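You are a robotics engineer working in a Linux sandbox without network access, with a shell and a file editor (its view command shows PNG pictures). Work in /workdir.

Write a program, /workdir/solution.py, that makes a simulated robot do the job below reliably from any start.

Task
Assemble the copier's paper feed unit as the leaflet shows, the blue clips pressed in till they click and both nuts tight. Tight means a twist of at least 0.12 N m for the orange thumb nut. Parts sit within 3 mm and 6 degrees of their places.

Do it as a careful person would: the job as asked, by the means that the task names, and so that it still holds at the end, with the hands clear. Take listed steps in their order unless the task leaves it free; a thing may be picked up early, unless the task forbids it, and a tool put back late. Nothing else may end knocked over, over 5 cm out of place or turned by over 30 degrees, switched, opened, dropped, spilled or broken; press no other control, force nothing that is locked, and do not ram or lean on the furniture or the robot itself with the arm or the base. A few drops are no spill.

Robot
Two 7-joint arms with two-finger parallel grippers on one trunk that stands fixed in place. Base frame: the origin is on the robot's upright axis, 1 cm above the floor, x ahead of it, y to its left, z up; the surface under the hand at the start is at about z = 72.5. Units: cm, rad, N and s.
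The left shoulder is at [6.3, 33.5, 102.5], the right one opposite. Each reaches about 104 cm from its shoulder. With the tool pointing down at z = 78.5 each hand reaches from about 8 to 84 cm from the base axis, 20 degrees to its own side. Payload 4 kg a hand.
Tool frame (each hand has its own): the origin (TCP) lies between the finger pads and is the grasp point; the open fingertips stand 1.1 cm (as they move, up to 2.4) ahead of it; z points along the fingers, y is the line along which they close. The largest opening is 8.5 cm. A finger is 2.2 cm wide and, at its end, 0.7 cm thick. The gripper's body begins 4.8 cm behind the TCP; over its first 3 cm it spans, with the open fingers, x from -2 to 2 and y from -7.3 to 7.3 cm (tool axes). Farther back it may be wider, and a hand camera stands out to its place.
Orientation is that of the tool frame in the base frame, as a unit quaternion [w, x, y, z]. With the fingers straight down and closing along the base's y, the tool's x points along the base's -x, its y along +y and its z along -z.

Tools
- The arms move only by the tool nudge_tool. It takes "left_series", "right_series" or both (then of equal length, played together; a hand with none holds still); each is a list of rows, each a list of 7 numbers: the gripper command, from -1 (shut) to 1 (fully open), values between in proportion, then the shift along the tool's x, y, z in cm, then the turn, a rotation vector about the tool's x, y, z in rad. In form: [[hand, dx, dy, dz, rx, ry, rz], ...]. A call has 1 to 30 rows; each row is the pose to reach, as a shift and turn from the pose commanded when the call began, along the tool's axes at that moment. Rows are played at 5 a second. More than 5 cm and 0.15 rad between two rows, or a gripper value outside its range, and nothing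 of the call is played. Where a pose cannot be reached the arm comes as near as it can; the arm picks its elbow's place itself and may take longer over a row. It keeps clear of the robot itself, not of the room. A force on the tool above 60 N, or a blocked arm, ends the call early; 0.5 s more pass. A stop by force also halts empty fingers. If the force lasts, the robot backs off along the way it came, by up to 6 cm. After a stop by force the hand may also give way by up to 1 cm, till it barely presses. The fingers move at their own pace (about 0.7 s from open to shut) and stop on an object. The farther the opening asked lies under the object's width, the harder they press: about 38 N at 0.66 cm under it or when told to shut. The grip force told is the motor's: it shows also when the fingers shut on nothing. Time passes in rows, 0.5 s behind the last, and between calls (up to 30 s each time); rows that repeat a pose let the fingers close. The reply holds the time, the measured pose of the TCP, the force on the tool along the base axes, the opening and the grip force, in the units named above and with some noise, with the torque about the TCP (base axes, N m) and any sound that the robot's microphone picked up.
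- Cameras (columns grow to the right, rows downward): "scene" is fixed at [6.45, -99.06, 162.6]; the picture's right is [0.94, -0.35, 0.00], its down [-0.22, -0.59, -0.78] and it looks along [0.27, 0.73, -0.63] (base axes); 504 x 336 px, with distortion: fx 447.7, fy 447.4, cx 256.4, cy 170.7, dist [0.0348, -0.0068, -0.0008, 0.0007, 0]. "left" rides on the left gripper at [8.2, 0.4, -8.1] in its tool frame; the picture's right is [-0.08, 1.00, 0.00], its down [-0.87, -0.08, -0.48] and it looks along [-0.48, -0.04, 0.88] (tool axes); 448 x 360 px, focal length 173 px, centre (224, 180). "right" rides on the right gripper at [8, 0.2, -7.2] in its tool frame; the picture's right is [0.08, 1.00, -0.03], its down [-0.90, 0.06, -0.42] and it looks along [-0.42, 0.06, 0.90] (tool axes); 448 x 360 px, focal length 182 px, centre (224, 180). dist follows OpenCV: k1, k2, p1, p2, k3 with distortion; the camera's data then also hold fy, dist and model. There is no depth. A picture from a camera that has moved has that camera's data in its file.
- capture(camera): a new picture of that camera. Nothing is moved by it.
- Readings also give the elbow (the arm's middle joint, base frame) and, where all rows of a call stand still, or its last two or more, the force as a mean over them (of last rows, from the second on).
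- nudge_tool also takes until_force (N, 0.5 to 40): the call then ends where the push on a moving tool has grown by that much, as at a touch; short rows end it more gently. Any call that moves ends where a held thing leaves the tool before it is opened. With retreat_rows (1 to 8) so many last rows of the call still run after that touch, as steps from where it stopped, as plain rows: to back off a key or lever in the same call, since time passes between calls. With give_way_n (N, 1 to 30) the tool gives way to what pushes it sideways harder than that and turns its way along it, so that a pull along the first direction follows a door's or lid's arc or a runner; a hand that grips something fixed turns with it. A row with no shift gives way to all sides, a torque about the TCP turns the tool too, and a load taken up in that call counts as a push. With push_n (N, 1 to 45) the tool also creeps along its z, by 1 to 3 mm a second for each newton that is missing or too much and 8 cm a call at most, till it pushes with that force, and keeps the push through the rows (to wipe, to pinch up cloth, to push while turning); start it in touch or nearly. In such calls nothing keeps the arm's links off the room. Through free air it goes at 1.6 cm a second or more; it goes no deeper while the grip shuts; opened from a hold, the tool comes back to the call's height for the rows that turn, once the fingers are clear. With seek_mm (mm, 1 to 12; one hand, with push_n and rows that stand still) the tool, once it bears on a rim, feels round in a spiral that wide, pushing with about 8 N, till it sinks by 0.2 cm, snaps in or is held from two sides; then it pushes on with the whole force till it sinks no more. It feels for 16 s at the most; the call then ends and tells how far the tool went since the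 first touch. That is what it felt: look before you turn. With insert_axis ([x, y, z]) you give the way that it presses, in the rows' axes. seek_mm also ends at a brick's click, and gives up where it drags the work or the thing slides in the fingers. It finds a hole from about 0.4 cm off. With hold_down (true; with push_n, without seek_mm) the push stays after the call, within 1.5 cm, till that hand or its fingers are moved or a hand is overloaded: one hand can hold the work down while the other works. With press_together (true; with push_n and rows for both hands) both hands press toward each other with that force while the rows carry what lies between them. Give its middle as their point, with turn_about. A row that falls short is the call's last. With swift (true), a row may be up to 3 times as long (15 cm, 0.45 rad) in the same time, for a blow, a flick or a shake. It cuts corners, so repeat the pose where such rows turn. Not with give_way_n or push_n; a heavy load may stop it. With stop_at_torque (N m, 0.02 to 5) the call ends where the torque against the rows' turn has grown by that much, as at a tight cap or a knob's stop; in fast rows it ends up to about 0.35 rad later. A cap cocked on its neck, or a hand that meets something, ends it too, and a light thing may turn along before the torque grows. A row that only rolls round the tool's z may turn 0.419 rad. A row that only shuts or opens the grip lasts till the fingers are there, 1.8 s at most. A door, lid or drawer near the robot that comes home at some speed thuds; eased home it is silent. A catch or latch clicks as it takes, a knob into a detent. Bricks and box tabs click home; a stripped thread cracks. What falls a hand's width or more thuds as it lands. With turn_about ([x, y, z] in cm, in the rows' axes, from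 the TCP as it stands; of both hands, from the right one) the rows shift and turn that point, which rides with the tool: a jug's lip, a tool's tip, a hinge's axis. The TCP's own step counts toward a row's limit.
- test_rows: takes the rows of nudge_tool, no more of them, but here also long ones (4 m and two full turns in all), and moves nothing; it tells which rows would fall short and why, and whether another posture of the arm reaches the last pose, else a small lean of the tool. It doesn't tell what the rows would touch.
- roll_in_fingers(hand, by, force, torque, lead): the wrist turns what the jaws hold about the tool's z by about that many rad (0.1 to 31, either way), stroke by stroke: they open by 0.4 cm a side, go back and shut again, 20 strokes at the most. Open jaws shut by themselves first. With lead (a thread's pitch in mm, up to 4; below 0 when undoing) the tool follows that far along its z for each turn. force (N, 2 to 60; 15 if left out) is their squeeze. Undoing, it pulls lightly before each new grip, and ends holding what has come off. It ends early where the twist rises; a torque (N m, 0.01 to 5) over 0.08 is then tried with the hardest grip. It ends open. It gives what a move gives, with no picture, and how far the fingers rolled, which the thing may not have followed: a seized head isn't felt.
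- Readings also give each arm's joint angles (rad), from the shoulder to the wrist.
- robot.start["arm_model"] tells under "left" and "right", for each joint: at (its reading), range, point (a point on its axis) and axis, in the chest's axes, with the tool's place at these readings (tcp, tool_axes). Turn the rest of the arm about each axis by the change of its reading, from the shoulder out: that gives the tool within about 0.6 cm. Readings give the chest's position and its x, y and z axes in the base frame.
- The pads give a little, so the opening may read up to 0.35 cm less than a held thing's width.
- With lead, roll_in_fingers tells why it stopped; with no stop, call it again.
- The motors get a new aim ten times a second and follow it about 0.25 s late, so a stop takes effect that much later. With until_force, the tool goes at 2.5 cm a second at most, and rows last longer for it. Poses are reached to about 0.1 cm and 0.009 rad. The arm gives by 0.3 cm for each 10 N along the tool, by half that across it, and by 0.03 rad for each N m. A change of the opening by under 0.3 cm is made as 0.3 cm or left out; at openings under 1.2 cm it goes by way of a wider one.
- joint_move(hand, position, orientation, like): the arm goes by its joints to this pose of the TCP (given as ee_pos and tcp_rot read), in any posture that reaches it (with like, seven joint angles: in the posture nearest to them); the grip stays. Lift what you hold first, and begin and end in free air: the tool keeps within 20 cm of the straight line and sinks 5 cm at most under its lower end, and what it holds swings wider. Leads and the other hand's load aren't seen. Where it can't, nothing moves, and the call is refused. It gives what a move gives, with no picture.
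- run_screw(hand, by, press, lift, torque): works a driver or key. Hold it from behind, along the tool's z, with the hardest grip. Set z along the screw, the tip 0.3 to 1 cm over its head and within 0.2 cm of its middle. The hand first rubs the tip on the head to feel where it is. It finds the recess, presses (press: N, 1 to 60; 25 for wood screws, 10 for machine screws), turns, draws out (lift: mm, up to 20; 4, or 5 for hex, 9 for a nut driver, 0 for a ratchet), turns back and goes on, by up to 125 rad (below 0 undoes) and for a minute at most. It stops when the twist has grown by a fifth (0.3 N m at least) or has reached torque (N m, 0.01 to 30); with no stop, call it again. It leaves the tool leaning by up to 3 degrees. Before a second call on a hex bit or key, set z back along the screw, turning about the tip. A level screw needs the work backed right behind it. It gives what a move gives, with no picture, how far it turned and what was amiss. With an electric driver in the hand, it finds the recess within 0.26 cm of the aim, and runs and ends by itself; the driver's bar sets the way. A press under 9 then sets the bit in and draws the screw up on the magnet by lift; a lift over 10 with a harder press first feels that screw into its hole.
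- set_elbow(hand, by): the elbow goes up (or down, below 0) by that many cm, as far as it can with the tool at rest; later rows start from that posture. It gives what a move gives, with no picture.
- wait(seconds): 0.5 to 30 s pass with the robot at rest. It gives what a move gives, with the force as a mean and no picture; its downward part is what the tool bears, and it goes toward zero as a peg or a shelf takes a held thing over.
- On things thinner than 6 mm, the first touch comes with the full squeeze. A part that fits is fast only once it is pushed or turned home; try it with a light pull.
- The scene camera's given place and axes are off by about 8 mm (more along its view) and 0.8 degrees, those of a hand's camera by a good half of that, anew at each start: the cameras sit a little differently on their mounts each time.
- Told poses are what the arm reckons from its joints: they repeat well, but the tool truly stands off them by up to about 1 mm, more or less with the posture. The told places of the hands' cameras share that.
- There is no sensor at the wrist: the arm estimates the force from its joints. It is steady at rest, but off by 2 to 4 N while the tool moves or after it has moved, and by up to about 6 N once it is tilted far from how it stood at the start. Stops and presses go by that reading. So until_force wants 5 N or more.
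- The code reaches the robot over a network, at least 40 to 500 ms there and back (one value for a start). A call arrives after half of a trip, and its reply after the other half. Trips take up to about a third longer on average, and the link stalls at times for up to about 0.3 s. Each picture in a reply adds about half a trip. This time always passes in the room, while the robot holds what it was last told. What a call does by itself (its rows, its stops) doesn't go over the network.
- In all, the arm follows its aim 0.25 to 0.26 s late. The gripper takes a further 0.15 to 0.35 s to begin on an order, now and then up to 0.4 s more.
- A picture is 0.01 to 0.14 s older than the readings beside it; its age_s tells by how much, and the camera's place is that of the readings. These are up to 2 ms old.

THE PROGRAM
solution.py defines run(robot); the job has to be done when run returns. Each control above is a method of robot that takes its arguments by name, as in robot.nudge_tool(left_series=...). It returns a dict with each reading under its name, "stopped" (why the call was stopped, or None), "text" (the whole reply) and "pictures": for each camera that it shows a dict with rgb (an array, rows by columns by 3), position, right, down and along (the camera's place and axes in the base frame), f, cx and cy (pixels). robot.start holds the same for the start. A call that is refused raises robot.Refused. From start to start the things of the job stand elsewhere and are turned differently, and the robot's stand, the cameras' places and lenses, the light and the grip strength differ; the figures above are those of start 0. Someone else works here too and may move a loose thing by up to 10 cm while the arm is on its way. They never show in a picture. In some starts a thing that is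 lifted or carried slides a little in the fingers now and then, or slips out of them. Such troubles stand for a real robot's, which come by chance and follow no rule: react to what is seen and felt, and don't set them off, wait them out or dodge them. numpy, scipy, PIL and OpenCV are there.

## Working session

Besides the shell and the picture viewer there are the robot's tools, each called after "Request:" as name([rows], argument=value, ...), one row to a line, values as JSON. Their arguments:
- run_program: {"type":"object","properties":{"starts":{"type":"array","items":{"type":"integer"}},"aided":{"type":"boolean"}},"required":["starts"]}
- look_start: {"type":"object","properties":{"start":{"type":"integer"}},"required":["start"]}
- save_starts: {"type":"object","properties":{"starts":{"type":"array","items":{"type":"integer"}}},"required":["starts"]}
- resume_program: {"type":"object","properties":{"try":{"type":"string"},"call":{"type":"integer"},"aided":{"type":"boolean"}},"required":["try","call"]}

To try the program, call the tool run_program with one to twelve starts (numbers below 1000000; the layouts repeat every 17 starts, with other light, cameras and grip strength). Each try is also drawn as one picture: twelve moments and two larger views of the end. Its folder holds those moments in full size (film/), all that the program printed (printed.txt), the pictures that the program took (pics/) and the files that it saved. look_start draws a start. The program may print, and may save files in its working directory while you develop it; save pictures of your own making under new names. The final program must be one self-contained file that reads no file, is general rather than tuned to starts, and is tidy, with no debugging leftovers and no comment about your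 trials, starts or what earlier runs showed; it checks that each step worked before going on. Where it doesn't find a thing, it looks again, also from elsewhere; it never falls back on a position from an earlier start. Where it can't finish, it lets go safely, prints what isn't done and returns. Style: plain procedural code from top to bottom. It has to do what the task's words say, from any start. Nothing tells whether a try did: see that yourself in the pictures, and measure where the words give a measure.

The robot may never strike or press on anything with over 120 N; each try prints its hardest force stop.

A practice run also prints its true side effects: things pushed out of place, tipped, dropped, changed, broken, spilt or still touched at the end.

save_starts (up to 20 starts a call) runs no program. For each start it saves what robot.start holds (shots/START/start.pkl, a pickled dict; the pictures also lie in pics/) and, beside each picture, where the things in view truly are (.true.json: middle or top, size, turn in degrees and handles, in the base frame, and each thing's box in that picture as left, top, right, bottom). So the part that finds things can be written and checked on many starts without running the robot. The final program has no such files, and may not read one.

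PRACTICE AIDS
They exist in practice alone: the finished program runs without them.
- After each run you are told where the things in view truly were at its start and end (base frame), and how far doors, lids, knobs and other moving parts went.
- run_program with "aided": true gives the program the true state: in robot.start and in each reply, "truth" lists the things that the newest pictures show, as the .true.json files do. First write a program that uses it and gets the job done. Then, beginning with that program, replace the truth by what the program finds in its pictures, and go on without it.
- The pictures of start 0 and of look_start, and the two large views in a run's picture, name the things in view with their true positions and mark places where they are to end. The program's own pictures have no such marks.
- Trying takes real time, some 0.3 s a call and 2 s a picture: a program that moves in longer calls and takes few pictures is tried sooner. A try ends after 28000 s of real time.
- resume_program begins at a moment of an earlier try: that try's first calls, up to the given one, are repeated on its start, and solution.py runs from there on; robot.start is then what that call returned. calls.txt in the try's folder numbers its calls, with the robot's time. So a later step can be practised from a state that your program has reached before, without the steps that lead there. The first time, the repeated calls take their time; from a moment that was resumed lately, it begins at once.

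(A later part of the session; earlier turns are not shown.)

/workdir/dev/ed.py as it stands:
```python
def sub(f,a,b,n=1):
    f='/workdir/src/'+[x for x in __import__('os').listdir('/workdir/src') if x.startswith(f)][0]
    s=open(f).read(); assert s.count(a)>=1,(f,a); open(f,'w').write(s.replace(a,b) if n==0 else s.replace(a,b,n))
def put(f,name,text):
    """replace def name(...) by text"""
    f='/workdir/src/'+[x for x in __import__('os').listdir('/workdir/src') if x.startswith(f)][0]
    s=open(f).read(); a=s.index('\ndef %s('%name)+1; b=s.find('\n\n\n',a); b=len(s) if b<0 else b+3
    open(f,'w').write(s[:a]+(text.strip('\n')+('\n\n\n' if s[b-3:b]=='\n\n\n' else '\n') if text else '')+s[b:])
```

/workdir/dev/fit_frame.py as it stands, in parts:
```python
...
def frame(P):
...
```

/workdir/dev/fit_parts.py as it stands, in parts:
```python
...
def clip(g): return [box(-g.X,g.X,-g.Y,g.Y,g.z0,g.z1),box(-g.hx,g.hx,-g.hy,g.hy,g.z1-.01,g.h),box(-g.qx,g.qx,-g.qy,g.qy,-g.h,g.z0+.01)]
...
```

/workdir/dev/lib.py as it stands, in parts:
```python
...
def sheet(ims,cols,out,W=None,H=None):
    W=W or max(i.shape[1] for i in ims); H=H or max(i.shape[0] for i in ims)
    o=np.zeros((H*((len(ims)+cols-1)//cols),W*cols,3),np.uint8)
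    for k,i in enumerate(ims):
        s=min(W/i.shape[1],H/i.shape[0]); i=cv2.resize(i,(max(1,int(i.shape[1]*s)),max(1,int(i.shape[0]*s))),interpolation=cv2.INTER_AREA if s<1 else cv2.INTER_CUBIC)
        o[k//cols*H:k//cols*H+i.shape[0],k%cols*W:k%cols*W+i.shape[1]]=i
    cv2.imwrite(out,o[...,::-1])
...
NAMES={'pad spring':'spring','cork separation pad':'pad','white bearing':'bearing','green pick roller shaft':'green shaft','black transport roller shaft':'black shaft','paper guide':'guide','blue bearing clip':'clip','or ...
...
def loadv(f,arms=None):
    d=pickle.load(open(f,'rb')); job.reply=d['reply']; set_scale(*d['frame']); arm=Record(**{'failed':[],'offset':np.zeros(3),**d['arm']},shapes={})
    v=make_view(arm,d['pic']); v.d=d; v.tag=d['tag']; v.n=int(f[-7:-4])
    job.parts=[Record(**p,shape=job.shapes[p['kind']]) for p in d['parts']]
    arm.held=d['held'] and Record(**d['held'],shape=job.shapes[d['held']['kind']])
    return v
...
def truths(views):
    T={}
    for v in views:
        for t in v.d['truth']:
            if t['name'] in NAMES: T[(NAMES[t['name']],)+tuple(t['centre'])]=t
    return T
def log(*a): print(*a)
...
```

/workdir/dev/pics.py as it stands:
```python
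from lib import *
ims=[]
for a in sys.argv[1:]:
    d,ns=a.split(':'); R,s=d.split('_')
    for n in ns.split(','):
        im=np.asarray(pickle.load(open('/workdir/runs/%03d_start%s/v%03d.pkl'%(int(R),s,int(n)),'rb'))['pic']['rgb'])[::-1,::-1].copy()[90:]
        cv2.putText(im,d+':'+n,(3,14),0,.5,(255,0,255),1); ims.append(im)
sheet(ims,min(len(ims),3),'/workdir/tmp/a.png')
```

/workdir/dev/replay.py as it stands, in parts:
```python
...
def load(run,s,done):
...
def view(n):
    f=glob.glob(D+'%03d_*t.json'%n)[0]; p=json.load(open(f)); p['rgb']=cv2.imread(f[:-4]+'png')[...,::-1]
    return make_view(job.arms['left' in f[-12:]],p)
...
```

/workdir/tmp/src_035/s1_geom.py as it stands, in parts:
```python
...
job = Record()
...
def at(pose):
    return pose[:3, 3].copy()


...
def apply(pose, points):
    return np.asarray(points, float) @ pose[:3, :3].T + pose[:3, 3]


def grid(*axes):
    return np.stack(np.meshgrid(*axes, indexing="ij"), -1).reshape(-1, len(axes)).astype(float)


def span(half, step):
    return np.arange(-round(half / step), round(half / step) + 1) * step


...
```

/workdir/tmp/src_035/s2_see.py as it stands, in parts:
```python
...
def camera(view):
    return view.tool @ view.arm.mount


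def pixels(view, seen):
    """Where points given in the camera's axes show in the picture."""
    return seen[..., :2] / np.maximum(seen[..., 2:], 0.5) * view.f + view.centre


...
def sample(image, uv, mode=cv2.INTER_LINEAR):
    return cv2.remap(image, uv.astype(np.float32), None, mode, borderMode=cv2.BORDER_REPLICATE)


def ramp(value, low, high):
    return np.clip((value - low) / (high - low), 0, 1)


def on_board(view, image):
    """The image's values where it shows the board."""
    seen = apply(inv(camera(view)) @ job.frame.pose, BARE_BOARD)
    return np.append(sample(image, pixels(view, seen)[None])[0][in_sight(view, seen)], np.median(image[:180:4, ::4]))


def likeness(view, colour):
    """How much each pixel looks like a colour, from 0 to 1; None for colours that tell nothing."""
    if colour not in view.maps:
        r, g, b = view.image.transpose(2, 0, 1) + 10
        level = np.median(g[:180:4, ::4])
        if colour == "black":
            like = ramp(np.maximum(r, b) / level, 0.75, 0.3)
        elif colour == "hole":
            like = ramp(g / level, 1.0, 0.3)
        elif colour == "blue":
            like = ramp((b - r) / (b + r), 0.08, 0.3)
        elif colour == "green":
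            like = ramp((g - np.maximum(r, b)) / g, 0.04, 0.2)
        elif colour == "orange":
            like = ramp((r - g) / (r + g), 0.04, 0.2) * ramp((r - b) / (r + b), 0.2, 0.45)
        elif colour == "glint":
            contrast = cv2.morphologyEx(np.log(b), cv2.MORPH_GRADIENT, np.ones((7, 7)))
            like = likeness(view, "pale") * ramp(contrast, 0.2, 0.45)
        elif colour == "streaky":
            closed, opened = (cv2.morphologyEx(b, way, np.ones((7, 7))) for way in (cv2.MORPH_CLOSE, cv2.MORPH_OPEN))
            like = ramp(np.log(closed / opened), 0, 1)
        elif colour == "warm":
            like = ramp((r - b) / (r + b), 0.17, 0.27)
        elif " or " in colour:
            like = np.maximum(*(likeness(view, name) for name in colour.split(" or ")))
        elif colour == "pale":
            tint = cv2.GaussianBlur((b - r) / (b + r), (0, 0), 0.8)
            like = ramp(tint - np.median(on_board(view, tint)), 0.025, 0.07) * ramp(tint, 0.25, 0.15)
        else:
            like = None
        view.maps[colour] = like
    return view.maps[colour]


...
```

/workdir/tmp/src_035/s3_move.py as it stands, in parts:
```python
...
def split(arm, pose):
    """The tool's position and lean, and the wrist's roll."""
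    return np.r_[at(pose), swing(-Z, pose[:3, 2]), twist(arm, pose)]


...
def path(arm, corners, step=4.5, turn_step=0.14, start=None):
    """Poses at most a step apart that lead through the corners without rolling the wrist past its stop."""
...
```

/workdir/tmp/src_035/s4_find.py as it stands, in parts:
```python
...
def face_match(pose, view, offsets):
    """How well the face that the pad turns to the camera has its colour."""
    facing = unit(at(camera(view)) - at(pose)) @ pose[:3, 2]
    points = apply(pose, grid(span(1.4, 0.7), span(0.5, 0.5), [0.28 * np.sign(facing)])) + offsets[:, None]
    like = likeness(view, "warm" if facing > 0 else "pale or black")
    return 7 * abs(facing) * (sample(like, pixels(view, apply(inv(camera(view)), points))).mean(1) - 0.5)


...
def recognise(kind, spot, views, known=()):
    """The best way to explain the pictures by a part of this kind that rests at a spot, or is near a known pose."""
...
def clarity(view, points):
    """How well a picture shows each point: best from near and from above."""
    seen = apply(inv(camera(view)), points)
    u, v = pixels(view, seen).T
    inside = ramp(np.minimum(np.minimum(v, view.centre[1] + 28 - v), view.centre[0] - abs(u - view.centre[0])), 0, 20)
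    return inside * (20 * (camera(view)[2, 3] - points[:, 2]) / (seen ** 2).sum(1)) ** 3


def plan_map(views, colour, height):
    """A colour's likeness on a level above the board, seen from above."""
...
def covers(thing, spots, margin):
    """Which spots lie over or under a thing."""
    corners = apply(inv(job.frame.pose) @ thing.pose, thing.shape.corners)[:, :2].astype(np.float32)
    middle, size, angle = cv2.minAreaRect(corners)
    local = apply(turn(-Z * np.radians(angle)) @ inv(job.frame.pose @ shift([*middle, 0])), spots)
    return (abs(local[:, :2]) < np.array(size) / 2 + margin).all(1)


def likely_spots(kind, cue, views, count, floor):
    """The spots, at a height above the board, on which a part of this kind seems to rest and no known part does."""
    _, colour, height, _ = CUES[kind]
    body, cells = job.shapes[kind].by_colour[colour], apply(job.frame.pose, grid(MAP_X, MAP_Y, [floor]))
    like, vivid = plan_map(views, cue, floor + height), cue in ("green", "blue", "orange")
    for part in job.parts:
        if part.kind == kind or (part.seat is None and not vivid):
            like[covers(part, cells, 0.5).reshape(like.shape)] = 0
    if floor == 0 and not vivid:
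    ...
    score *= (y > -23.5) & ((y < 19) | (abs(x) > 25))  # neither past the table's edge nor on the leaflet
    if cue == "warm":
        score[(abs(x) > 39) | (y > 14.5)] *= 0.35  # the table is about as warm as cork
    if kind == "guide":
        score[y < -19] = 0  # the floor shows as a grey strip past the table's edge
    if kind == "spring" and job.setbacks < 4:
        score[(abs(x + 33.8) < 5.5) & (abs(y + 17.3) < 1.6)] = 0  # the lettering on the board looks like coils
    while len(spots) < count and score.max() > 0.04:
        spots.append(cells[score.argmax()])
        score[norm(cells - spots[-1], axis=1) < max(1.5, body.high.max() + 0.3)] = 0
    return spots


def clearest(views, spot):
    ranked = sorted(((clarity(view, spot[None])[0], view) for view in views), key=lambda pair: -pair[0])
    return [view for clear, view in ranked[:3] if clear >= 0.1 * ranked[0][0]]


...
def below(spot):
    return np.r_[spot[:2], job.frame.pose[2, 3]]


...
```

```bash
cd /workdir && grep -n -E "SETBACK|INJECT|inspect|plan |stock bear|hover|grip" runs/037_start421/log.txt | cut -c1-200 | sed -n 1,90p; echo; grep -n -E "SETBACK|INJECT|inspect|stock bear" runs/037_start424/log.txt | cut -c1-200 | sed -n 1,24p
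```

```text
10:90 c87 stock bearing [6.9, 6.5, 6.4, 6.3, 2.3, 1.5] 0
12:130 c94 inspect spring 31 ([-6.57, -8.12, 0.57], 0, 0, 4.4, 0.63, 'T[-0.0, 0.1, 0.1] t0')
13:130 c95 plan fit left [0.    0.    2.078] [ 0.     0.    -0.     1.605] [ 0.    -0.     0.     1.166]
14:140 c99 grip 1.15 1.23 22.5
23:165 c116 inspect pad 36 ([3.72, -10.22, 1.09], 0, 0, 14.8, 0.67, 'T[0.0, 0.0, 0.0] t0')
24:165 c117 plan fit right [-0.     0.     2.026] [ 0.    -0.     0.     0.925] [ 0.    -0.     0.     0.957]
25:170 c119 hover 37 [-0.011 -0.021 -0.   ] 0.72 0.73
26:176 c122 grip 1.68 1.67 24.6
37:201 c142 inspect bearing 42 ([-11.46, -12.91, 0.84], 0, 0, 5.7, 0.74, 'T[0.1, 0.1, 0.1] t0')
38:201 c143 plan fit left [-0.     0.     2.077] [ 0.    -0.     0.     0.973] [-0.   -0.    0.   -0.28]
39:205 c145 hover 43 [-0.025  0.073 -0.   ] 0.93 0.93
40:211 c148 grip 1.4 1.4 25.6
51:241 c168 inspect bearing 48 ([7.6, 8.04, 0.84], 0, 0, 6.8, 0.82, 'T[0.0, 0.1, 0.1] t0')
52:241 c169 plan move bearing right 2.04 [-0.046 -0.     2.223] [ 0.084 -0.235  0.     0.013] [55.152 -9.751 77.568 -0.125 -0.217  0.    -1.091]
53:244 c171 hover 49 [-0.014 -0.027 -0.   ] 0.83 1.1
54:250 c174 grip 2.05 2.04 25.9
59:267 c187 inspect bearing 52 ([9.99, -11.04, 0.84], 0, 0, 6.8, 0.82, 'T[0.1, 0.1, 0.1] t0')
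60:267 c188 plan fit right [ 0.    -0.     2.077] [ 0.     0.    -0.     0.589] [ 0.     0.    -0.    -0.499]
61:270 c190 hover 53 [-0.029 -0.017  0.   ] 0.92 0.88
62:276 c193 grip 1.4 1.4 26.1
75:311 c215 inspect bearing 58 ([-18.6, -14.86, 0.84], 0, 0, 7.0, 0.85, 'T[0.0, 0.0, 0.1] t0')
76:311 c216 plan fit left [-0.    -0.     2.077] [-0.    -0.     0.    -0.708] [ 0.    -0.     0.    -0.262]
77:314 c218 hover 59 [ 0.03  -0.023 -0.   ] 0.92 0.75
78:320 c221 grip 1.4 1.4 24.0
89:350 c241 inspect bearing 64 ([33.13, 3.9, 0.84], 0, 0, 7.9, 0.88, 'T[0.0, 0.1, 0.1] t0')
90:350 c242 plan fit right [-0.     0.     2.217] [-0.    -0.     0.     0.536] [-0.    -0.     0.    -0.468]
91:353 c244 hover 65 [-0.031 -0.03   0.   ] 0.97 0.84
92:360 c247 grip 0.44 1.4 0.1
93:361 c248 SETBACK the fingers missed the bearing
95:370 c261 stock bearing [5.0, 4.3, 4.0, 0.0] 0
96:376 c267 inspect bearing 71 ([8.05, 16.76, 2.34], 1, 90, -0.5, 0.53, 'T[-18.9, 1.5, 0.8] t0')
97:376 c267 SETBACK the bearing is not where it was
99:387 c280 stock bearing [0.3, -0.0, 0.0, -3.3] 1
100:417 c306 stock bearing [3.7, 3.6, 3.2, 2.9, 2.8, 2.7] 0
101:450 c312 inspect bearing 85 ([0.25, -3.83, 1.28], 1, 98, 2.1, 0.69, 'T[0.7, -8.6, 1.8] t0')
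102:450 c312 SETBACK the bearing is not where it was
109:504 c369 stock bearing [2.8, 2.0, 1.8, 0.5] 0
110:536 c376 inspect bearing 105 ([-33.45, -16.35, 0.15], 1, 105, 1.7, 0.49, 'T[11.3, -26.1, 3.0] t0')
111:536 c376 SETBACK the bearing is not where it was
118:583 c432 stock bearing [2.4, 2.2, 2.0, 0.7] 0
119:612 c438 inspect bearing 125 ([3.14, 18.34, 1.94], 2, 90, -0.4, 0.6, 'T[-14.7, 13.7, 1.2] t0')
120:612 c438 SETBACK the bearing is not where it was
122:643 c465 stock bearing [3.5, 3.3, 3.1, 2.9, 2.9, 2.8] 0
123:678 c471 inspect bearing 135 ([0.23, -4.02, 1.2], 1, 91, 1.8, 0.6, 'T[0.9, -8.6, 1.9] t0')
124:678 c471 SETBACK the bearing is not where it was
131:729 c528 stock bearing [3.7, 2.6, 2.5, 2.1] 0
132:760 c535 inspect bearing 155 ([-33.43, -16.48, -0.31], 1, 97, 1.6, 0.51, 'T[11.4, -26.1, 3.4] t0')
133:760 c535 SETBACK the bearing is not where it was
140:808 c591 stock bearing [2.8, 2.5, 2.2, -0.1] 0
141:836 c597 inspect bearing 175 ([18.89, 17.67, 1.13], 1, 73, 1.5, 0.58, 'T[-18.6, 12.4, 2.0] t0')
142:836 c597 SETBACK the bearing is not where it was
144:867 c624 stock bearing [3.5, 3.4, 3.1, 3.1, 2.9, 2.8] 0
145:900 c630 inspect bearing 185 ([0.79, -1.72, 2.92], 2, 88, 3.6, 0.4, 'T[-1.4, -7.8, 0.2] t0')
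146:900 c631 plan move bearing right 1.67 [-0.    -0.     2.072] [ 0.027 -0.004  0.    -0.612] [54.399  9.214 77.308  0.    -0.177  0.    -0.78 ]
147:903 c633 hover 186 [-0.146  0.076  0.   ] 0.44 1.01
148:909 c636 grip 0.69 1.67 0.0
149:911 c637 SETBACK the fingers missed the bearing
156:961 c694 stock bearing [3.6, 3.1, 2.8, 0.4] 0
157:988 c700 inspect bearing 206 ([14.17, 17.95, 1.88], 1, 90, -1.9, 0.56, 'T[-19.4, 7.7, 1.2] t0')
158:988 c700 SETBACK the bearing is not where it was
165:1041 c757 stock bearing [3.1, 2.9, 2.4, 2.4] 0
166:1066 c763 inspect bearing 226 ([18.49, 17.67, 0.72], 1, 90, 1.2, 0.64, 'T[-18.6, 12.0, 2.4] t0')
167:1066 c763 SETBACK the bearing is not where it was
169:1095 c790 stock bearing [3.9, 3.6, 3.4, 3.2, 2.8, 2.8] 0
170:1128 c796 inspect bearing 236 ([0.84, -3.99, 1.31], 1, 80, 2.0, 0.61, 'T[0.9, -8.0, 1.8] t0')
171:1128 c796 SETBACK the bearing is not where it was

8:93 c104 stock bearing [7.7, 6.8, 6.5, 6.2, 4.4, 0.2] 0
10:132 c111 inspect spring 37 ([-6.83, -11.85, 0.6], 0, 0, 5.7, 0.62, 'T[-0.0, -0.0, 0.0] t0')
21:163 c133 inspect pad 42 ([3.97, -10.72, 1.09], 0, 0, 14.9, 0.64, 'T[0.0, 0.0, 0.0] t0')
35:192 c158 inspect bearing 48 ([0.23, -17.27, 0.88], 0, 0, 8.1, 0.88, 'T[0.0, 0.1, 0.0] t0')
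47:218 c180 inspect bearing 54 ([12.61, -8.2, -0.03], 2, 104, -1.4, 0.5, 'T[6.2, 2.8, 3.2] t0')
48:218 c180 SETBACK the bearing is not where it was
50:230 c188 inspect bearing 56 ([-16.92, -8.41, 0.88], 0, 0, 7.6, 0.83, 'T[-0.0, 0.1, 0.0] t0')
51:230 c188 stock bearing [] 1
63:256 c210 inspect bearing 62 ([-27.96, -12.87, 0.88], 0, 0, 7.5, 0.82, 'T[-0.0, 0.0, 0.0] t0')
80:302 c244 stock bearing [3.0, 2.3, 1.4, 0.7] 0
81:309 c250 inspect bearing 72 ([-32.2, -17.46, 2.3], 2, 92, 2.5, 0.58, 'T[13.4, -24.1, 0.9] t0')
82:309 c250 SETBACK the bearing is not where it was
84:320 c263 stock bearing [-0.6, -1.2, -2.9, -4.8] 1
90:367 c318 stock bearing [6.6, 3.0, -0.9, -2.1] 0
91:395 c324 inspect bearing 96 ([7.12, -15.46, 0.88], 0, 0, 7.4, 0.81, 'T[0.0, -0.0, 0.0] t0')
103:430 c347 inspect green shaft 102 ([-26.2, 9.15, 2.78], 0, 0, 13.2, 0.67, 'T[0.0, 0.1, -0.1] t9')
115:464 c370 inspect black shaft 108 ([26.1, 9.34, 2.81], 0, 0, 13.8, 0.64, 'T[0.0, -0.0, -0.1] t9')
127:497 c393 inspect clip 114 ([-23.97, 13.45, 0.66], 1, 96, 9.5, 0.84, 'T[0.0, -0.0, 0.1] t96')
135:524 c412 inspect clip 118 ([-11.91, 10.96, 0.66], 1, 96, 8.5, 0.63, 'T[0.0, 0.0, 0.1] t96')
143:554 c432 inspect clip 122 ([-11.9, 10.94, 0.94], 0, 0, 8.4, 0.75, 'T[0.1, -0.1, -0.0] t0')
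148:568 c440 INJECT clip [-0.263  3.23   4.   ]
151:594 c470 SETBACK the clip slipped
153:614 c476 inspect clip 133 ([-0.39, 7.06, 0.94], 2, 180, 10.4, 0.73, 'T[-0.0, -0.0, -0.0] t180')
162:644 c496 inspect clip 137 ([-5.43, 10.41, 0.66], 1, 96, 8.5, 0.65, 'T[0.1, -0.1, 0.1] t96')
```

```bash
cd /workdir/dev && cat lib.py && python pics.py 37_421:65,66,67,68,69,71 37_421:99,100,101
```

```text
import os; os.environ['OPENBLAS_NUM_THREADS']='1'
import glob,pickle,json,time,sys
for _f in sorted(glob.glob('/workdir/src/s*.py')): exec(compile(open(_f).read(),_f,'exec'))
np.set_printoptions(suppress=True,linewidth=170,precision=3)
def sheet(ims,cols,out,W=None,H=None):
    W=W or max(i.shape[1] for i in ims); H=H or max(i.shape[0] for i in ims)
    o=np.zeros((H*((len(ims)+cols-1)//cols),W*cols,3),np.uint8)
    for k,i in enumerate(ims):
        s=min(W/i.shape[1],H/i.shape[0]); i=cv2.resize(i,(max(1,int(i.shape[1]*s)),max(1,int(i.shape[0]*s))),interpolation=cv2.INTER_AREA if s<1 else cv2.INTER_CUBIC)
        o[k//cols*H:k//cols*H+i.shape[0],k%cols*W:k%cols*W+i.shape[1]]=i
    cv2.imwrite(out,o[...,::-1])
def draw(v,items,s=4,crop=8,text=None,bare=False):
    im=cv2.resize(np.clip(v.image,0,255).astype(np.uint8),None,fx=s,fy=s,interpolation=cv2.INTER_CUBIC); allp=[]
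    if bare: v=Record(**{**vars(v),'hand':make_shape([box('black',90,91,90,91,90,91)],10)})
    for shape,pose in items:
        e=outline(shape,v,inv(camera(v))@pose); allp.append(pixels(v,apply(inv(camera(v))@pose,shape.corners)))
        for p,k in zip(e.uv,e.rim): cv2.circle(im,tuple(np.round(((p+.5)*s-.5)*16).astype(int)),16,(255,0,0) if k else (0,255,0),-1,cv2.LINE_AA,4)
    if crop and allp:
        p=np.vstack(allp); lo=np.clip(p.min(0)-crop,0,[440,350]); hi=np.maximum(p.max(0)+crop,lo+8); im=im[int(lo[1]*s):int(hi[1]*s),int(lo[0]*s):int(hi[0]*s)]
    im=im[::-1,::-1].copy()
    if text: cv2.putText(im,text,(2,int(im.shape[1]/14)),0,im.shape[1]/450,(255,0,255),max(1,int(im.shape[1]/250)),cv2.LINE_AA)
    return im
def q2T(p,q):
    M=shift(p); M[:3,:3]=Rotation.from_quat(np.roll(q,-1)).as_matrix(); return M
NAMES={'pad spring':'spring','cork separation pad':'pad','white bearing':'bearing','green pick roller shaft':'green shaft','black transport roller shaft':'black shaft','paper guide':'guide','blue bearing clip':'clip','orange thumb nut':'nut'}
def set_scale(pose,s):
    if abs(getattr(job,'_s',0)-s)>1e-3:
        job._s=s; set_frame(pose,s)
        job.shapes={k:make_shape(v,0.25 if 'shaft' in k or k=='guide' else 0.14,s) for k,v in part_solids().items()}
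    job.frame.pose=job.room.pose=job.fixtures.pose=pose
def loadv(f,arms=None):
    d=pickle.load(open(f,'rb')); job.reply=d['reply']; set_scale(*d['frame']); arm=Record(**{'failed':[],'offset':np.zeros(3),**d['arm']},shapes={})
    v=make_view(arm,d['pic']); v.d=d; v.tag=d['tag']; v.n=int(f[-7:-4])
    job.parts=[Record(**p,shape=job.shapes[p['kind']]) for p in d['parts']]
    arm.held=d['held'] and Record(**d['held'],shape=job.shapes[d['held']['kind']])
    return v
def load_run(d,tag):
    out=[]
    for f in sorted(glob.glob(d+'/v*.pkl')):
        if pickle.load(open(f,'rb'))['tag']==tag: out.append(loadv(f))
        elif out: break
    return out
def truths(views):
    T={}
    for v in views:
        for t in v.d['truth']:
            if t['name'] in NAMES: T[(NAMES[t['name']],)+tuple(t['centre'])]=t
    return T
def log(*a): print(*a)
job.in_vain=[]; job.setbacks=0
job.parts=[]
```

View /workdir/tmp/a.png

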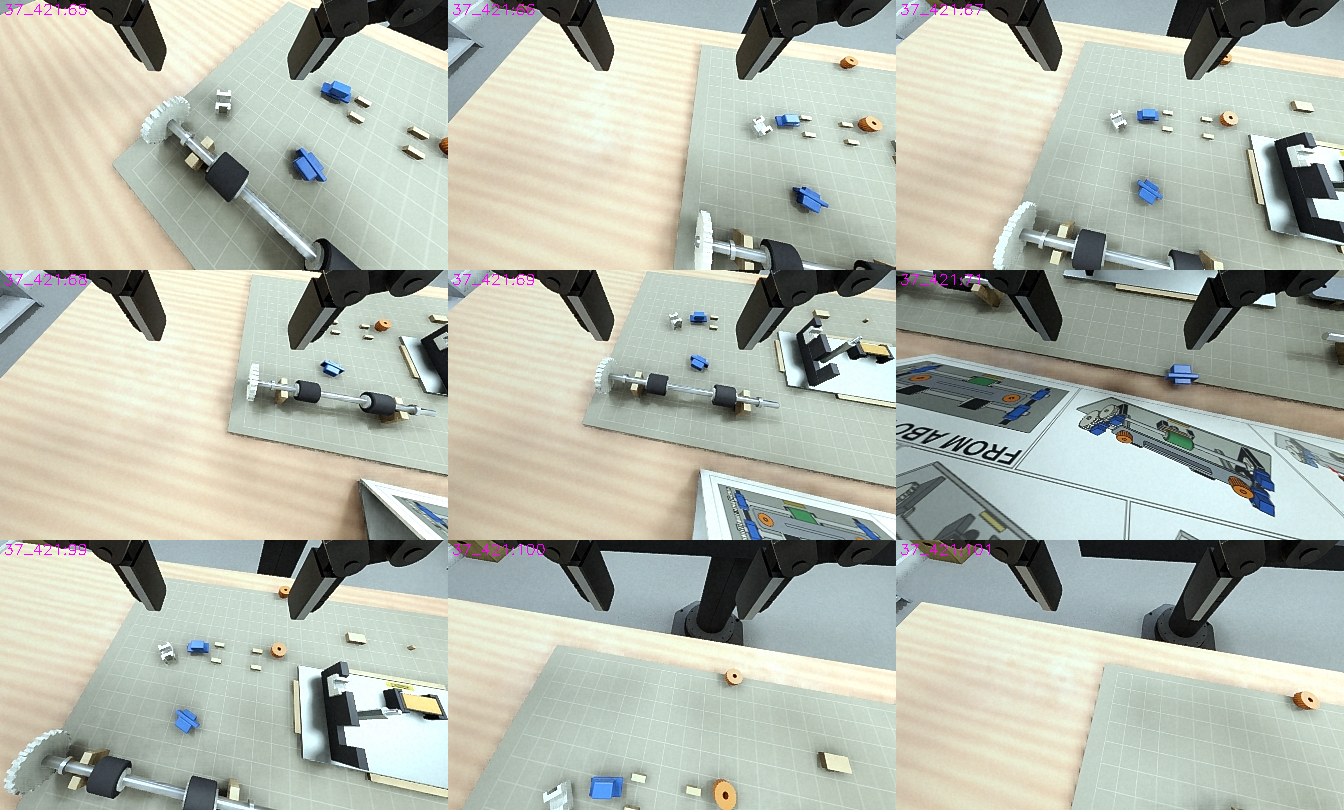

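```bash
cd /workdir/dev && cat > t_.py <<'E'
from lib import *
def show(run,ns,true):
    views=[loadv('/workdir/runs/%s/v%03d.pkl'%(run,n)) for n in ns]
    job.parts=[p for p in job.parts if not (p.kind=='bearing' and p.seat is None)]
    F=inv(job.frame.pose); t=apply(F,true); print('true',t)
    print([(p.kind,apply(F,at(p.pose)).round(1).tolist()) for p in job.parts if norm(at(p.pose)-true)<9])
    spots=likely_spots('bearing','glint',views,8,0)
    print(apply(F,spots).round(1).tolist())
    r=recognise('bearing',below(np.array(true)),clearest(views,below(np.array(true)))); print('score',r.score,r.agree,apply(F,at(r.pose)))
    like=plan_map(views,'glint',1.3); dull=plan_map(views,'pale or black',1.3)
    strip=cv2.dilate(cv2.morphologyEx(dull, cv2.MORPH_OPEN, np.ones((31, 1))), np.ones((3, 3)))
    ims=[np.repeat((255*m.T[::-1]).clip(0,255).astype(np.uint8)[...,None],3,2) for m in (like,dull,strip)]
    v=clearest(views,np.array(true))[0]
    ims.append(np.hstack([np.repeat((255*likeness(v,c)).astype(np.uint8)[::-1,::-1,None],3,2) for c in ('pale','glint')]))
    return ims
ims=show('037_start421',range(66,70),[61.2,-29.3,75.5])+show('037_start421',range(86,104),[61.2,-29.3,75.5])
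sheet(ims,2,'/workdir/tmp/a.png',700,330)
E
python t_.py
```

```text
true [28.536 -3.236  0.933]
[('clip', [24.9, -4.7, 0.9]), ('clip', [24.0, 3.7, 0.6])]
[[5.4, -5.8, 0.0], [8.1, 17.6, 0.0], [13.5, 17.6, 0.0], [18.8, 17.6, 0.0]]
score 5.966547 0.8520656425913558 [28.577 -3.228  0.837]
true [28.536 -3.236  0.933]
[('clip', [24.9, -4.7, 0.9]), ('clip', [24.0, 3.7, 0.6])]
[[-32.9, -16.1, 0.0], [19.2, 17.6, 0.0], [2.7, 17.5, 0.0], [8.7, 17.6, 0.0], [-34.5, -16.0, 0.0], [13.5, 17.6, 0.0], [-11.0, 17.5, 0.0], [15.0, 17.5, 0.0]]
score 5.633405 0.8723609071626693 [28.635 -3.236  0.839]
```

View /workdir/tmp/a.png

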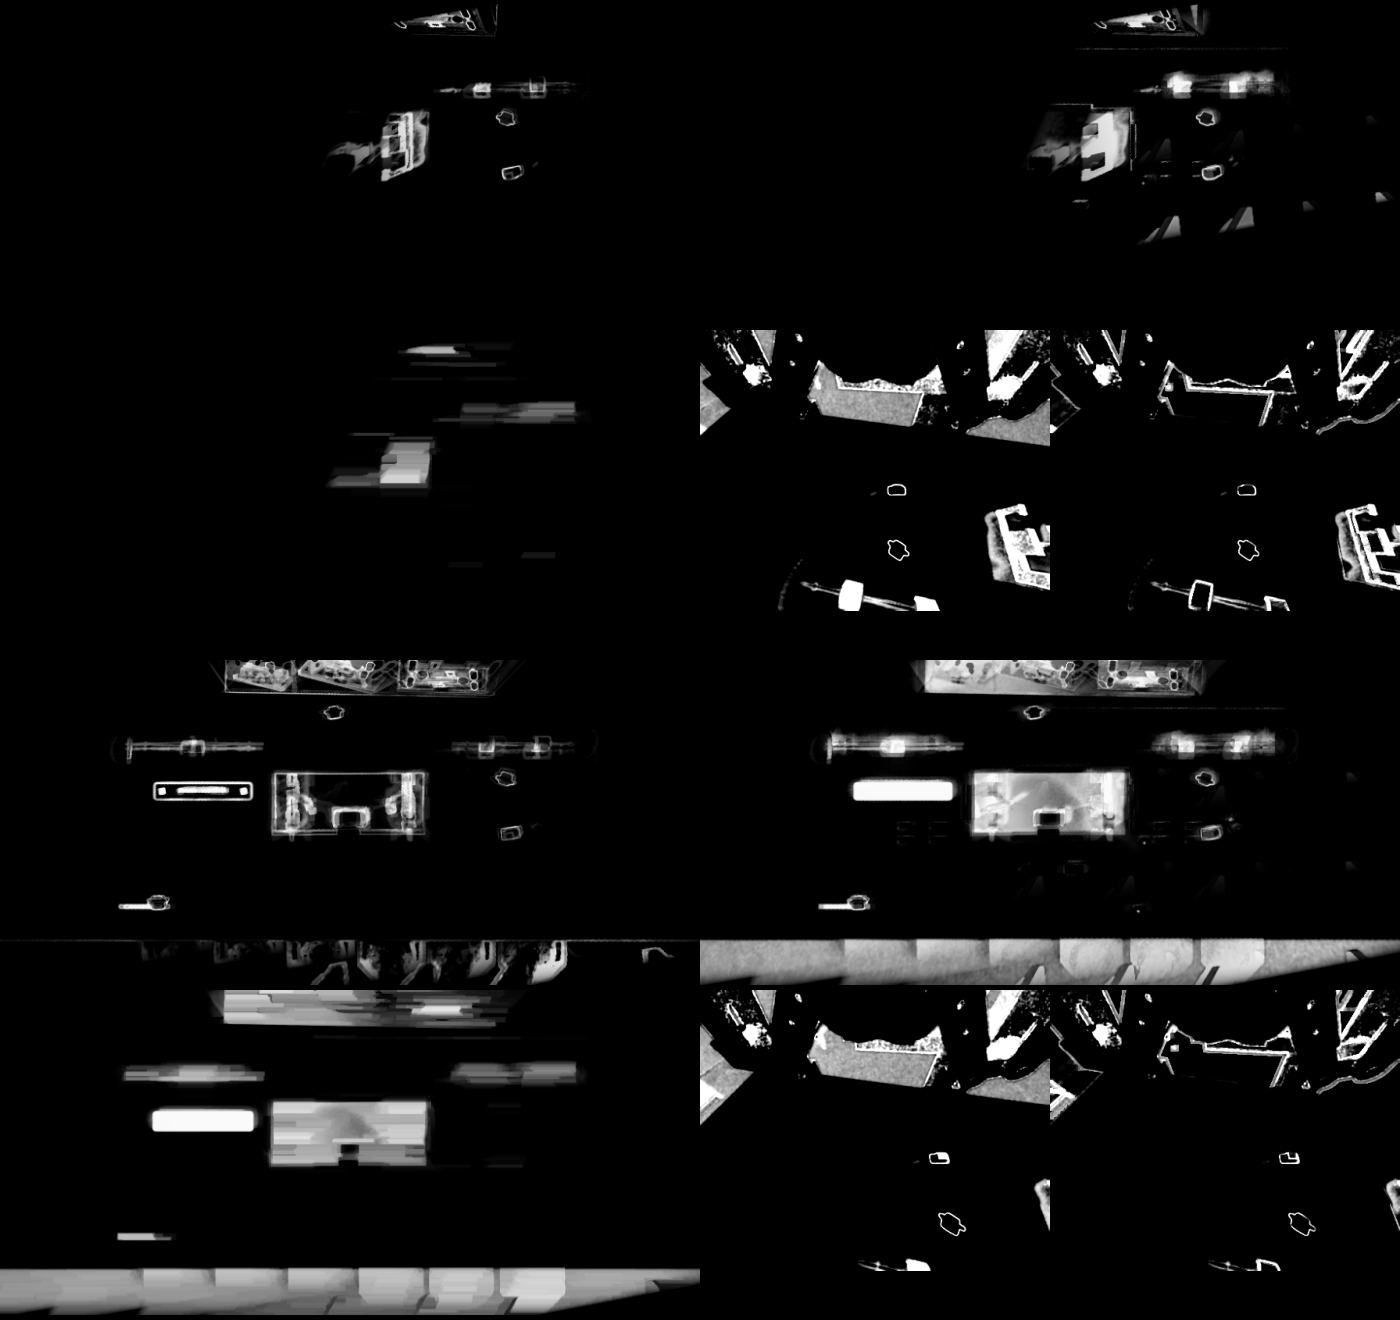

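```bash
cd /workdir/dev; ls -d ../runs/*/v020.pkl | wc -l; ls ../shots | wc -l; cat > t_.py <<'E'
from lib import *
seen=set(); out=[]
for d in sorted(glob.glob('/workdir/runs/*/v020.pkl'))[::-1]:
    d=os.path.dirname(d); s=d.split('start')[1]
    if s in seen: continue
    try:
        views=[loadv(d+'/v%03d.pkl'%n) for n in range(10,42) if os.path.exists(d+'/v%03d.pkl'%n)]
    except Exception as e: continue
    views=[v for v in views if v.tag=='survey']
    if not views: continue
    seen.add(s)
    for arm in ('right','left'):
        rec={'board':[], 'bearing':[], 'spring':[], 'guide':[]}
        for v in views:
            if v.arm.name!=arm: continue
            r,g,b=cv2.GaussianBlur(v.image,(0,0),.8).transpose(2,0,1)+10
            c=np.dstack([(b-r)/(b+r),(2*g-r-b)/(2*g+r+b),np.log(g)])
            B=np.array([np.median(on_board(v,c[...,k].copy())) for k in range(3)]); rec['board'].append(B)
            for t in v.d['truth']:
                k=NAMES.get(t['name'])
                if k in rec and clarity(v,np.array([t['centre']]))[0]>0.3:
                    p=apply(inv(camera(v)),t['centre'])+grid(span(.45,.15),span(.45,.15),[0])
                    rec[k].append(np.median(sample(c,pixels(v,p)[None])[0],0)-B)
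        out.append((s,arm,{k:np.median(x,0) if x else np.full(3,np.nan) for k,x in rec.items()}))
pickle.dump(out,open('/workdir/tmp/c1.pkl','wb'))
out.sort(key=lambda o:np.nan_to_num(o[2]['bearing'][0],nan=9))
print(len(out))
for s,a,r in out[:22]+out[22::12]: print(s,a[0],*[k[:2]+str((100*x).round(1).tolist()) for k,x in r.items() if x[0]==x[0]])
E
time python t_.py
```

```text
95
38
132
420 l bo[-7.599999904632568, 1.0, 501.70001220703125] be[3.799999952316284, -0.10000000149011612, -3.200000047683716] sp[6.300000190734863, -1.2000000476837158, -34.0] gu[10.800000190734863, -2.200000047683716, -12.399999618530273]
404 l bo[-6.400000095367432, 0.5, 520.0] be[3.9000000953674316, -0.8999999761581421, -15.100000381469727] sp[2.9000000953674316, -0.800000011920929, -56.79999923706055] gu[10.399999618530273, -1.899999976158142, -18.600000381469727]
421 r bo[-5.900000095367432, 0.4000000059604645, 527.2000122070312] be[4.099999904632568, -0.6000000238418579, -1.899999976158142] sp[3.799999952316284, -1.7000000476837158, -9.600000381469727]
216 l bo[-7.0, 0.8999999761581421, 510.3999938964844] be[4.300000190734863, -0.8999999761581421, -0.10000000149011612] sp[5.699999809265137, -1.7000000476837158, -20.5] gu[10.100000381469727, -1.7999999523162842, -17.0]
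206 l bo[-6.900000095367432, 1.0, 515.7999877929688] be[4.300000190734863, -0.8999999761581421, 2.200000047683716] gu[10.800000190734863, -2.0999999046325684, -19.100000381469727]
114 l bo[-7.5, 0.4000000059604645, 513.5] be[4.400000095367432, -0.699999988079071, -3.4000000953674316] sp[7.0, -1.7999999523162842, -34.099998474121094] gu[11.800000190734863, -1.899999976158142, -17.0]
5 l bo[-6.800000190734863, 0.30000001192092896, 504.20001220703125] be[4.5, -0.4000000059604645, 2.200000047683716] sp[5.099999904632568, -0.6000000238418579, -38.099998474121094] gu[10.300000190734863, -1.2999999523162842, -9.399999618530273]
111 l bo[-8.300000190734863, 0.699999988079071, 515.9000244140625] be[4.5, -0.8999999761581421, -13.399999618530273] sp[8.600000381469727, -1.2000000476837158, -9.600000381469727] gu[11.800000190734863, -1.7000000476837158, -12.699999809265137]
404 r bo[-6.599999904632568, 0.5, 531.7000122070312] be[4.599999904632568, -1.2999999523162842, -6.400000095367432] sp[7.300000190734863, -2.0, -31.200000762939453]
13 r bo[-6.900000095367432, 1.100000023841858, 527.7000122070312] be[4.599999904632568, -1.2999999523162842, -2.0] sp[7.699999809265137, -1.899999976158142, -26.700000762939453]
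422 l bo[-6.800000190734863, 0.5, 522.9000244140625] be[4.599999904632568, -0.6000000238418579, 7.699999809265137] sp[5.300000190734863, -1.0, -46.599998474121094] gu[10.100000381469727, -1.399999976158142, -17.5]
311 r bo[-6.800000190734863, 0.4000000059604645, 513.7000122070312] be[4.800000190734863, -0.6000000238418579, 3.4000000953674316] sp[7.099999904632568, -1.2999999523162842, -18.200000762939453]
9 r bo[-7.800000190734863, 0.699999988079071, 507.1000061035156] be[4.800000190734863, -0.6000000238418579, -11.0]
5 r bo[-6.699999809265137, 0.20000000298023224, 517.2000122070312] be[4.900000095367432, -0.699999988079071, 3.9000000953674316]
400 l bo[-8.100000381469727, 1.2000000476837158, 509.1000061035156] be[4.900000095367432, -0.8999999761581421, -14.199999809265137] sp[7.300000190734863, -1.2999999523162842, -13.100000381469727] gu[11.699999809265137, -2.0999999046325684, -19.399999618530273]
401 l bo[-6.699999809265137, 0.10000000149011612, 514.4000244140625] be[4.900000095367432, -0.699999988079071, -0.8999999761581421] sp[6.800000190734863, -1.2000000476837158, -24.200000762939453] gu[10.199999809265137, -1.100000023841858, -16.799999237060547]
209 l bo[-7.900000095367432, 0.4000000059604645, 507.1000061035156] be[4.900000095367432, -0.30000001192092896, -2.299999952316284] sp[5.300000190734863, -1.100000023841858, -41.70000076293945] gu[11.899999618530273, -1.7000000476837158, -8.699999809265137]
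421 l bo[-7.0, 0.6000000238418579, 504.8999938964844] be[5.0, -0.8999999761581421, 4.099999904632568] sp[4.699999809265137, -1.2999999523162842, -25.200000762939453] gu[11.600000381469727, -2.0999999046325684, -3.4000000953674316]
206 r bo[-6.300000190734863, 0.6000000238418579, 516.7000122070312] be[5.0, -0.10000000149011612, 10.699999809265137] sp[6.300000190734863, -0.30000001192092896, -31.700000762939453]
111 r bo[-7.099999904632568, 0.5, 524.7999877929688] be[5.099999904632568, -1.2999999523162842, -0.699999988079071]
401 r bo[-6.300000190734863, 0.20000000298023224, 523.5] be[5.099999904632568, -0.6000000238418579, -2.5999999046325684]
118 r bo[-7.300000190734863, 0.800000011920929, 513.2000122070312] be[5.199999809265137, -1.0, -5.300000190734863] sp[8.0, -1.600000023841858, -14.600000381469727]
15 l bo[-7.599999904632568, 0.6000000238418579, 507.79998779296875] be[5.199999809265137, -0.30000001192092896, 15.100000381469727] gu[11.699999809265137, -1.7999999523162842, -12.0]
117 l bo[-7.300000190734863, 0.8999999761581421, 514.2000122070312] be[5.5, -1.2999999523162842, 0.20000000298023224] gu[11.100000381469727, -1.899999976158142, -27.0]
112 l bo[-7.900000095367432, 0.699999988079071, 521.4000244140625] be[5.599999904632568, -0.800000011920929, -0.30000001192092896] sp[6.199999809265137, -1.5, -40.29999923706055] gu[11.0, -1.600000023841858, -22.5]
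0 r bo[-6.900000095367432, 0.8999999761581421, 544.2999877929688] be[5.800000190734863, -0.6000000238418579, -9.100000381469727] sp[7.900000095367432, -1.100000023841858, -33.0]
411 l bo[-7.300000190734863, 0.8999999761581421, 528.4000244140625] be[6.0, -1.2000000476837158, 1.7000000476837158] gu[11.399999618530273, -2.299999952316284, -10.600000381469727]
1001 r bo[-8.300000190734863, 0.30000001192092896, 529.0999755859375] be[6.300000190734863, -0.800000011920929, 4.599999904632568] sp[7.599999904632568, -1.5, -29.799999237060547]
10 l bo[-8.699999809265137, 0.30000001192092896, 511.5] be[6.599999904632568, -0.4000000059604645, -2.5] sp[9.100000381469727, -1.2999999523162842, -22.299999237060547] gu[12.600000381469727, -1.2999999523162842, -22.0]
10 r bo[-7.599999904632568, 0.8999999761581421, 529.4000244140625] be[6.900000095367432, -0.8999999761581421, -2.200000047683716]
105 r bo[-9.600000381469727, 1.5, 511.70001220703125] be[7.300000190734863, -1.600000023841858, 11.300000190734863] sp[9.0, -2.299999952316284, -24.700000762939453]
4 r bo[-9.100000381469727, 0.8999999761581421, 522.4000244140625] be[8.800000190734863, -1.5, 18.799999237060547] sp[7.099999904632568, -1.600000023841858, -24.200000762939453]
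real	0m29.806s
user	0m21.085s
sys	0m1.307s
```

```bash
cd /workdir/dev && cat > cuebench.py <<'E'
from lib import *
# ranks and cue scores of the true bearings / springs among the likely spots
src=open('/workdir/src/s4_find.py').read(); a=src.index('def likely_spots'); b=src.index('\n\n\n',a)
exec(src[a:b].replace('spots.append(cells[score.argmax()])','spots.append(cells[score.argmax()]); job.sc.append(score.max())'))
seen=set(); rows=[]
sets=[(os.path.dirname(d),range(10,42)) for d in sorted(glob.glob('/workdir/runs/*/v020.pkl'))[::-1]]
sets=[('/workdir/runs/037_start421',range(86,104)),('/workdir/runs/037_start421',range(66,70))]+sets
part=int(sys.argv[1])
for i,(d,ns) in enumerate(sets):
    s=d.split('start')[1]+('' if i>1 else 'x%d'%i)
    if s in seen: continue
    try:
        tags={n:pickle.load(open(d+'/v%03d.pkl'%n,'rb'))['tag'] for n in ns if os.path.exists(d+'/v%03d.pkl'%n)}
        ns=[n for n in tags if tags[n]=='survey' or i<2]
        if not ns or not os.path.exists(d+'/v%03d.pkl'%(ns[-1]+1)): continue
        seen.add(s)
        if len(seen)%2!=part: continue
        views=[loadv(d+'/v%03d.pkl'%n) for n in ns]; loadv(d+'/v%03d.pkl'%(ns[-1]+1))
    except Exception as e: continue
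    T=truths(views); known=job.parts; F=inv(job.frame.pose)
    for kind in ('bearing','spring'):
        job.parts=[p for p in known if p.seat or p.kind not in (kind,'spring')]; job.sc=[]
        true=[np.array(k[1:]) for k in T if k[0]==kind and not covers(job.frame,[k[1:]],0)[0]]
        spots=likely_spots(kind,'glint',views,14,0)
        hit=[[j for j,p in enumerate(spots) if norm((p-t)[:2])<1.0] for t in true]
        rank=[h[0] if h else 99 for h in hit]
        false=[job.sc[j] for j in range(len(spots)) if j not in rank]
        if true: rows.append((s,kind,max(rank)-len(true)+1,min(job.sc[r] if r<99 else 0 for r in rank),false[0] if false else 0,[apply(F,spots[j])[:2].round(0).tolist() for j in range(min(max(rank),len(spots),9)) if j not in rank], apply(F,true[int(np.argmax(rank))])[:2].round(0).tolist()))
pickle.dump(rows,open('/workdir/tmp/cue%d.pkl'%part,'wb'))
E
cat > cuerep.py <<'E'
import pickle,numpy as np
rows=sum((pickle.load(open('/workdir/tmp/cue%d.pkl'%k,'rb')) for k in (0,1)),[])
for kind in ('bearing','spring'):
    R=[r for r in rows if r[1]==kind]
    print(kind,len(R),'false ahead:',np.bincount([min(r[2],9) for r in R]),'weakest true pct',np.percentile([r[3] for r in R],[0,5,25,50]).round(2),'best false pct',np.percentile([r[4] for r in R],[50,75,95]).round(2))
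    for r in sorted(R,key=lambda r:-r[2])[:7]:
        if r[2]: print('  ',r[0],r[2],round(float(r[3]),2),round(float(r[4]),2),'true',r[6],'false',r[5][:5])
E
time (python cuebench.py 0 & python cuebench.py 1; wait); python cuerep.py
```

```text
bearing 68 false ahead: [55 11  0  0  0  0  0  0  0  2] weakest true pct [0.   0.22 0.35 0.43] best false pct [0.32 0.37 0.42]
   421x1 99 0.0 0.15 true [29.0, -3.0] false [[5.0, -6.0], [8.0, 18.0], [14.0, 18.0], [19.0, 18.0]]
   421x0 99 0.0 0.12 true [29.0, -3.0] false [[-33.0, -16.0], [19.0, 18.0], [3.0, 18.0], [9.0, 18.0], [-35.0, -16.0]]
   421 1 0.2 0.24 true [33.0, 4.0] false [[-7.0, -8.0]]
   216 1 0.27 0.35 true [-14.0, -17.0] false [[-0.0, -12.0]]
   209 1 0.31 0.35 true [3.0, 9.0] false [[-6.0, -9.0]]
   206 1 0.19 0.31 true [-14.0, -19.0] false [[10.0, -10.0]]
   9 1 0.32 0.46 true [6.0, 13.0] false [[-11.0, -12.0]]
spring 66 false ahead: [65  1] weakest true pct [0.4  0.46 0.53 0.61] best false pct [0.13 0.15 0.19]
   6 1 0.49 0.53 true [-4.0, -12.0] false [[1.0, -20.0]]
real	1m9.370s
user	2m15.184s
sys	0m1.493s
```

```bash
cd /workdir/dev && cat > t_.py <<'E'
from lib import *
ims=[]
for run,n in (('037_start421',66),('037_start421',99),('037_start421',102)):
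    v=loadv('/workdir/runs/%s/v%03d.pkl'%(run,n))
    r,g,b=v.image.transpose(2,0,1)+10
    tint=cv2.GaussianBlur((b-r)/(b+r),(0,0),.8); m=np.median(on_board(v,tint))
    around=cv2.medianBlur((255*ramp(tint-m,-.05,.05)).astype(np.uint8),51)/2550-.05
    contrast = cv2.morphologyEx(np.log(b), cv2.MORPH_GRADIENT, np.ones((7, 7)))
    print(m)
    for x in (ramp(tint-m,-.05,.05),ramp(tint-m-around,-.05,.05),ramp(contrast,0,.5)):
        ims.append(np.repeat((255*x).astype(np.uint8)[::-1,::-1,None][90:],3,2))
sheet(ims,3,'/workdir/tmp/a.png')
E
python t_.py
```

```text
-0.05763753
-0.057662636
-0.058839448
```

View /workdir/tmp/a.png

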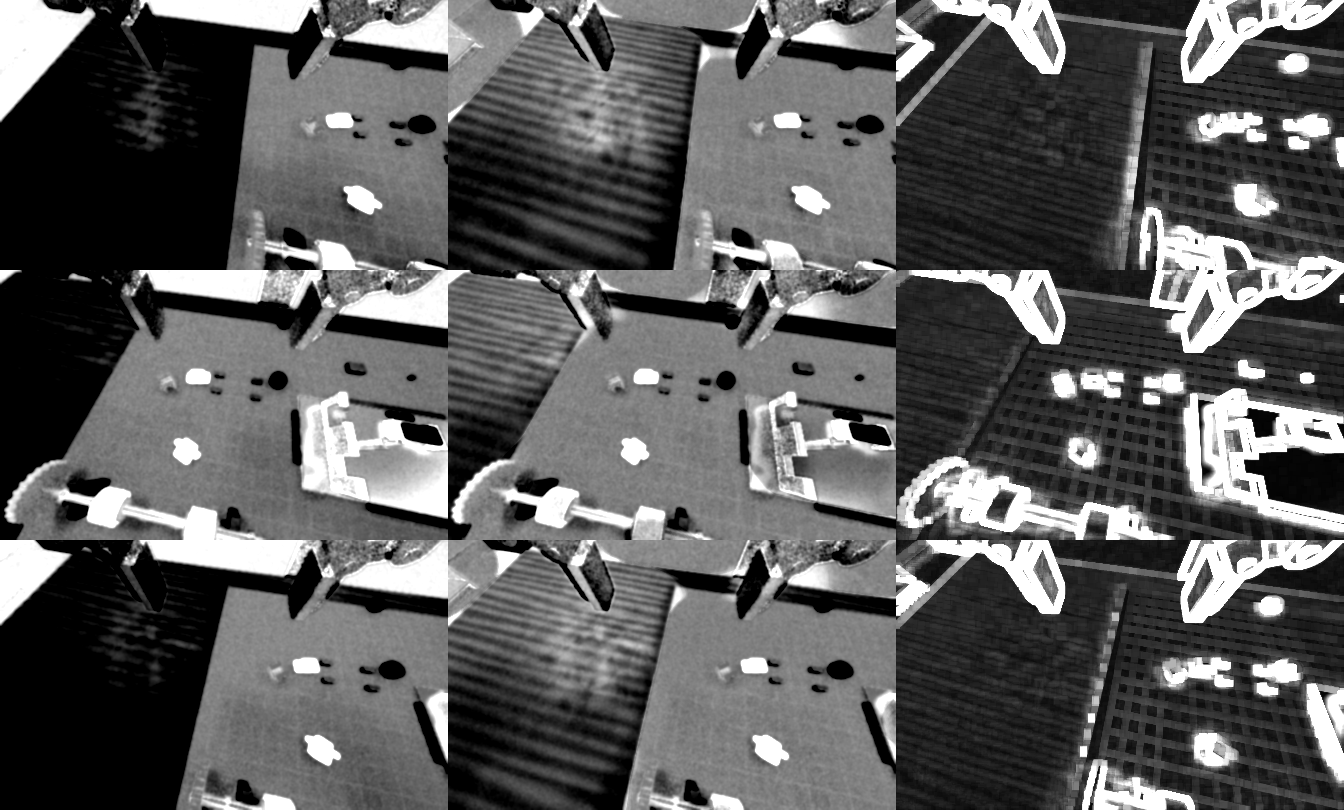

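```bash
cd /workdir/dev && cat > e_.py <<'E'
from ed import *
sub('s2','''            like = likeness(view, "pale") * ramp(contrast, 0.2, 0.45)
''','''            plain = cv2.erode(cooler(view, -0.03, -0.01), np.ones((7, 7)))  # white may have the board's own tint
            like = np.maximum(likeness(view, "pale"), 0.5 * plain) * ramp(contrast, 0.2, 0.45)
''')
sub('s2','''            tint = cv2.GaussianBlur((b - r) / (b + r), (0, 0), 0.8)
            like = ramp(tint - np.median(on_board(view, tint)), 0.025, 0.07) * ramp(tint, 0.25, 0.15)
''','''            like = cooler(view, 0.025, 0.07)
''')
sub('s2','''def likeness(view, colour):''','''def cooler(view, low, high):
    """How much each pixel is less warm than the board without being blue."""
    r, _, b = view.image.transpose(2, 0, 1) + 10
    tint = cv2.GaussianBlur((b - r) / (b + r), (0, 0), 0.8)
    return ramp(tint - np.median(on_board(view, tint)), low, high) * ramp(tint, 0.25, 0.15)


def likeness(view, colour):''')
E
python e_.py; (python cuebench.py 0 & python cuebench.py 1; wait); python cuerep.py
```

```text
bearing 68 false ahead: [43 25] weakest true pct [0.26 0.33 0.38 0.45] best false pct [0.43 0.47 0.51]
   423 1 0.46 0.46 true [-6.0, -17.0] false [[12.0, -7.0]]
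   421 1 0.35 0.4 true [33.0, 4.0] false [[-7.0, -8.0]]
   402 1 0.39 0.46 true [8.0, 9.0] false [[-7.0, -11.0]]
   400 1 0.41 0.48 true [-2.0, -17.0] false [[-11.0, -12.0]]
   216 1 0.35 0.47 true [-14.0, -17.0] false [[-0.0, -12.0]]
   214 1 0.36 0.43 true [-14.0, -17.0] false [[-9.0, -8.0]]
   209 1 0.37 0.44 true [3.0, 9.0] false [[-6.0, -9.0]]
spring 66 false ahead: [65  1] weakest true pct [0.35 0.44 0.53 0.59] best false pct [0.16 0.18 0.23]
   6 1 0.49 0.54 true [-4.0, -12.0] false [[1.0, -20.0]]
```

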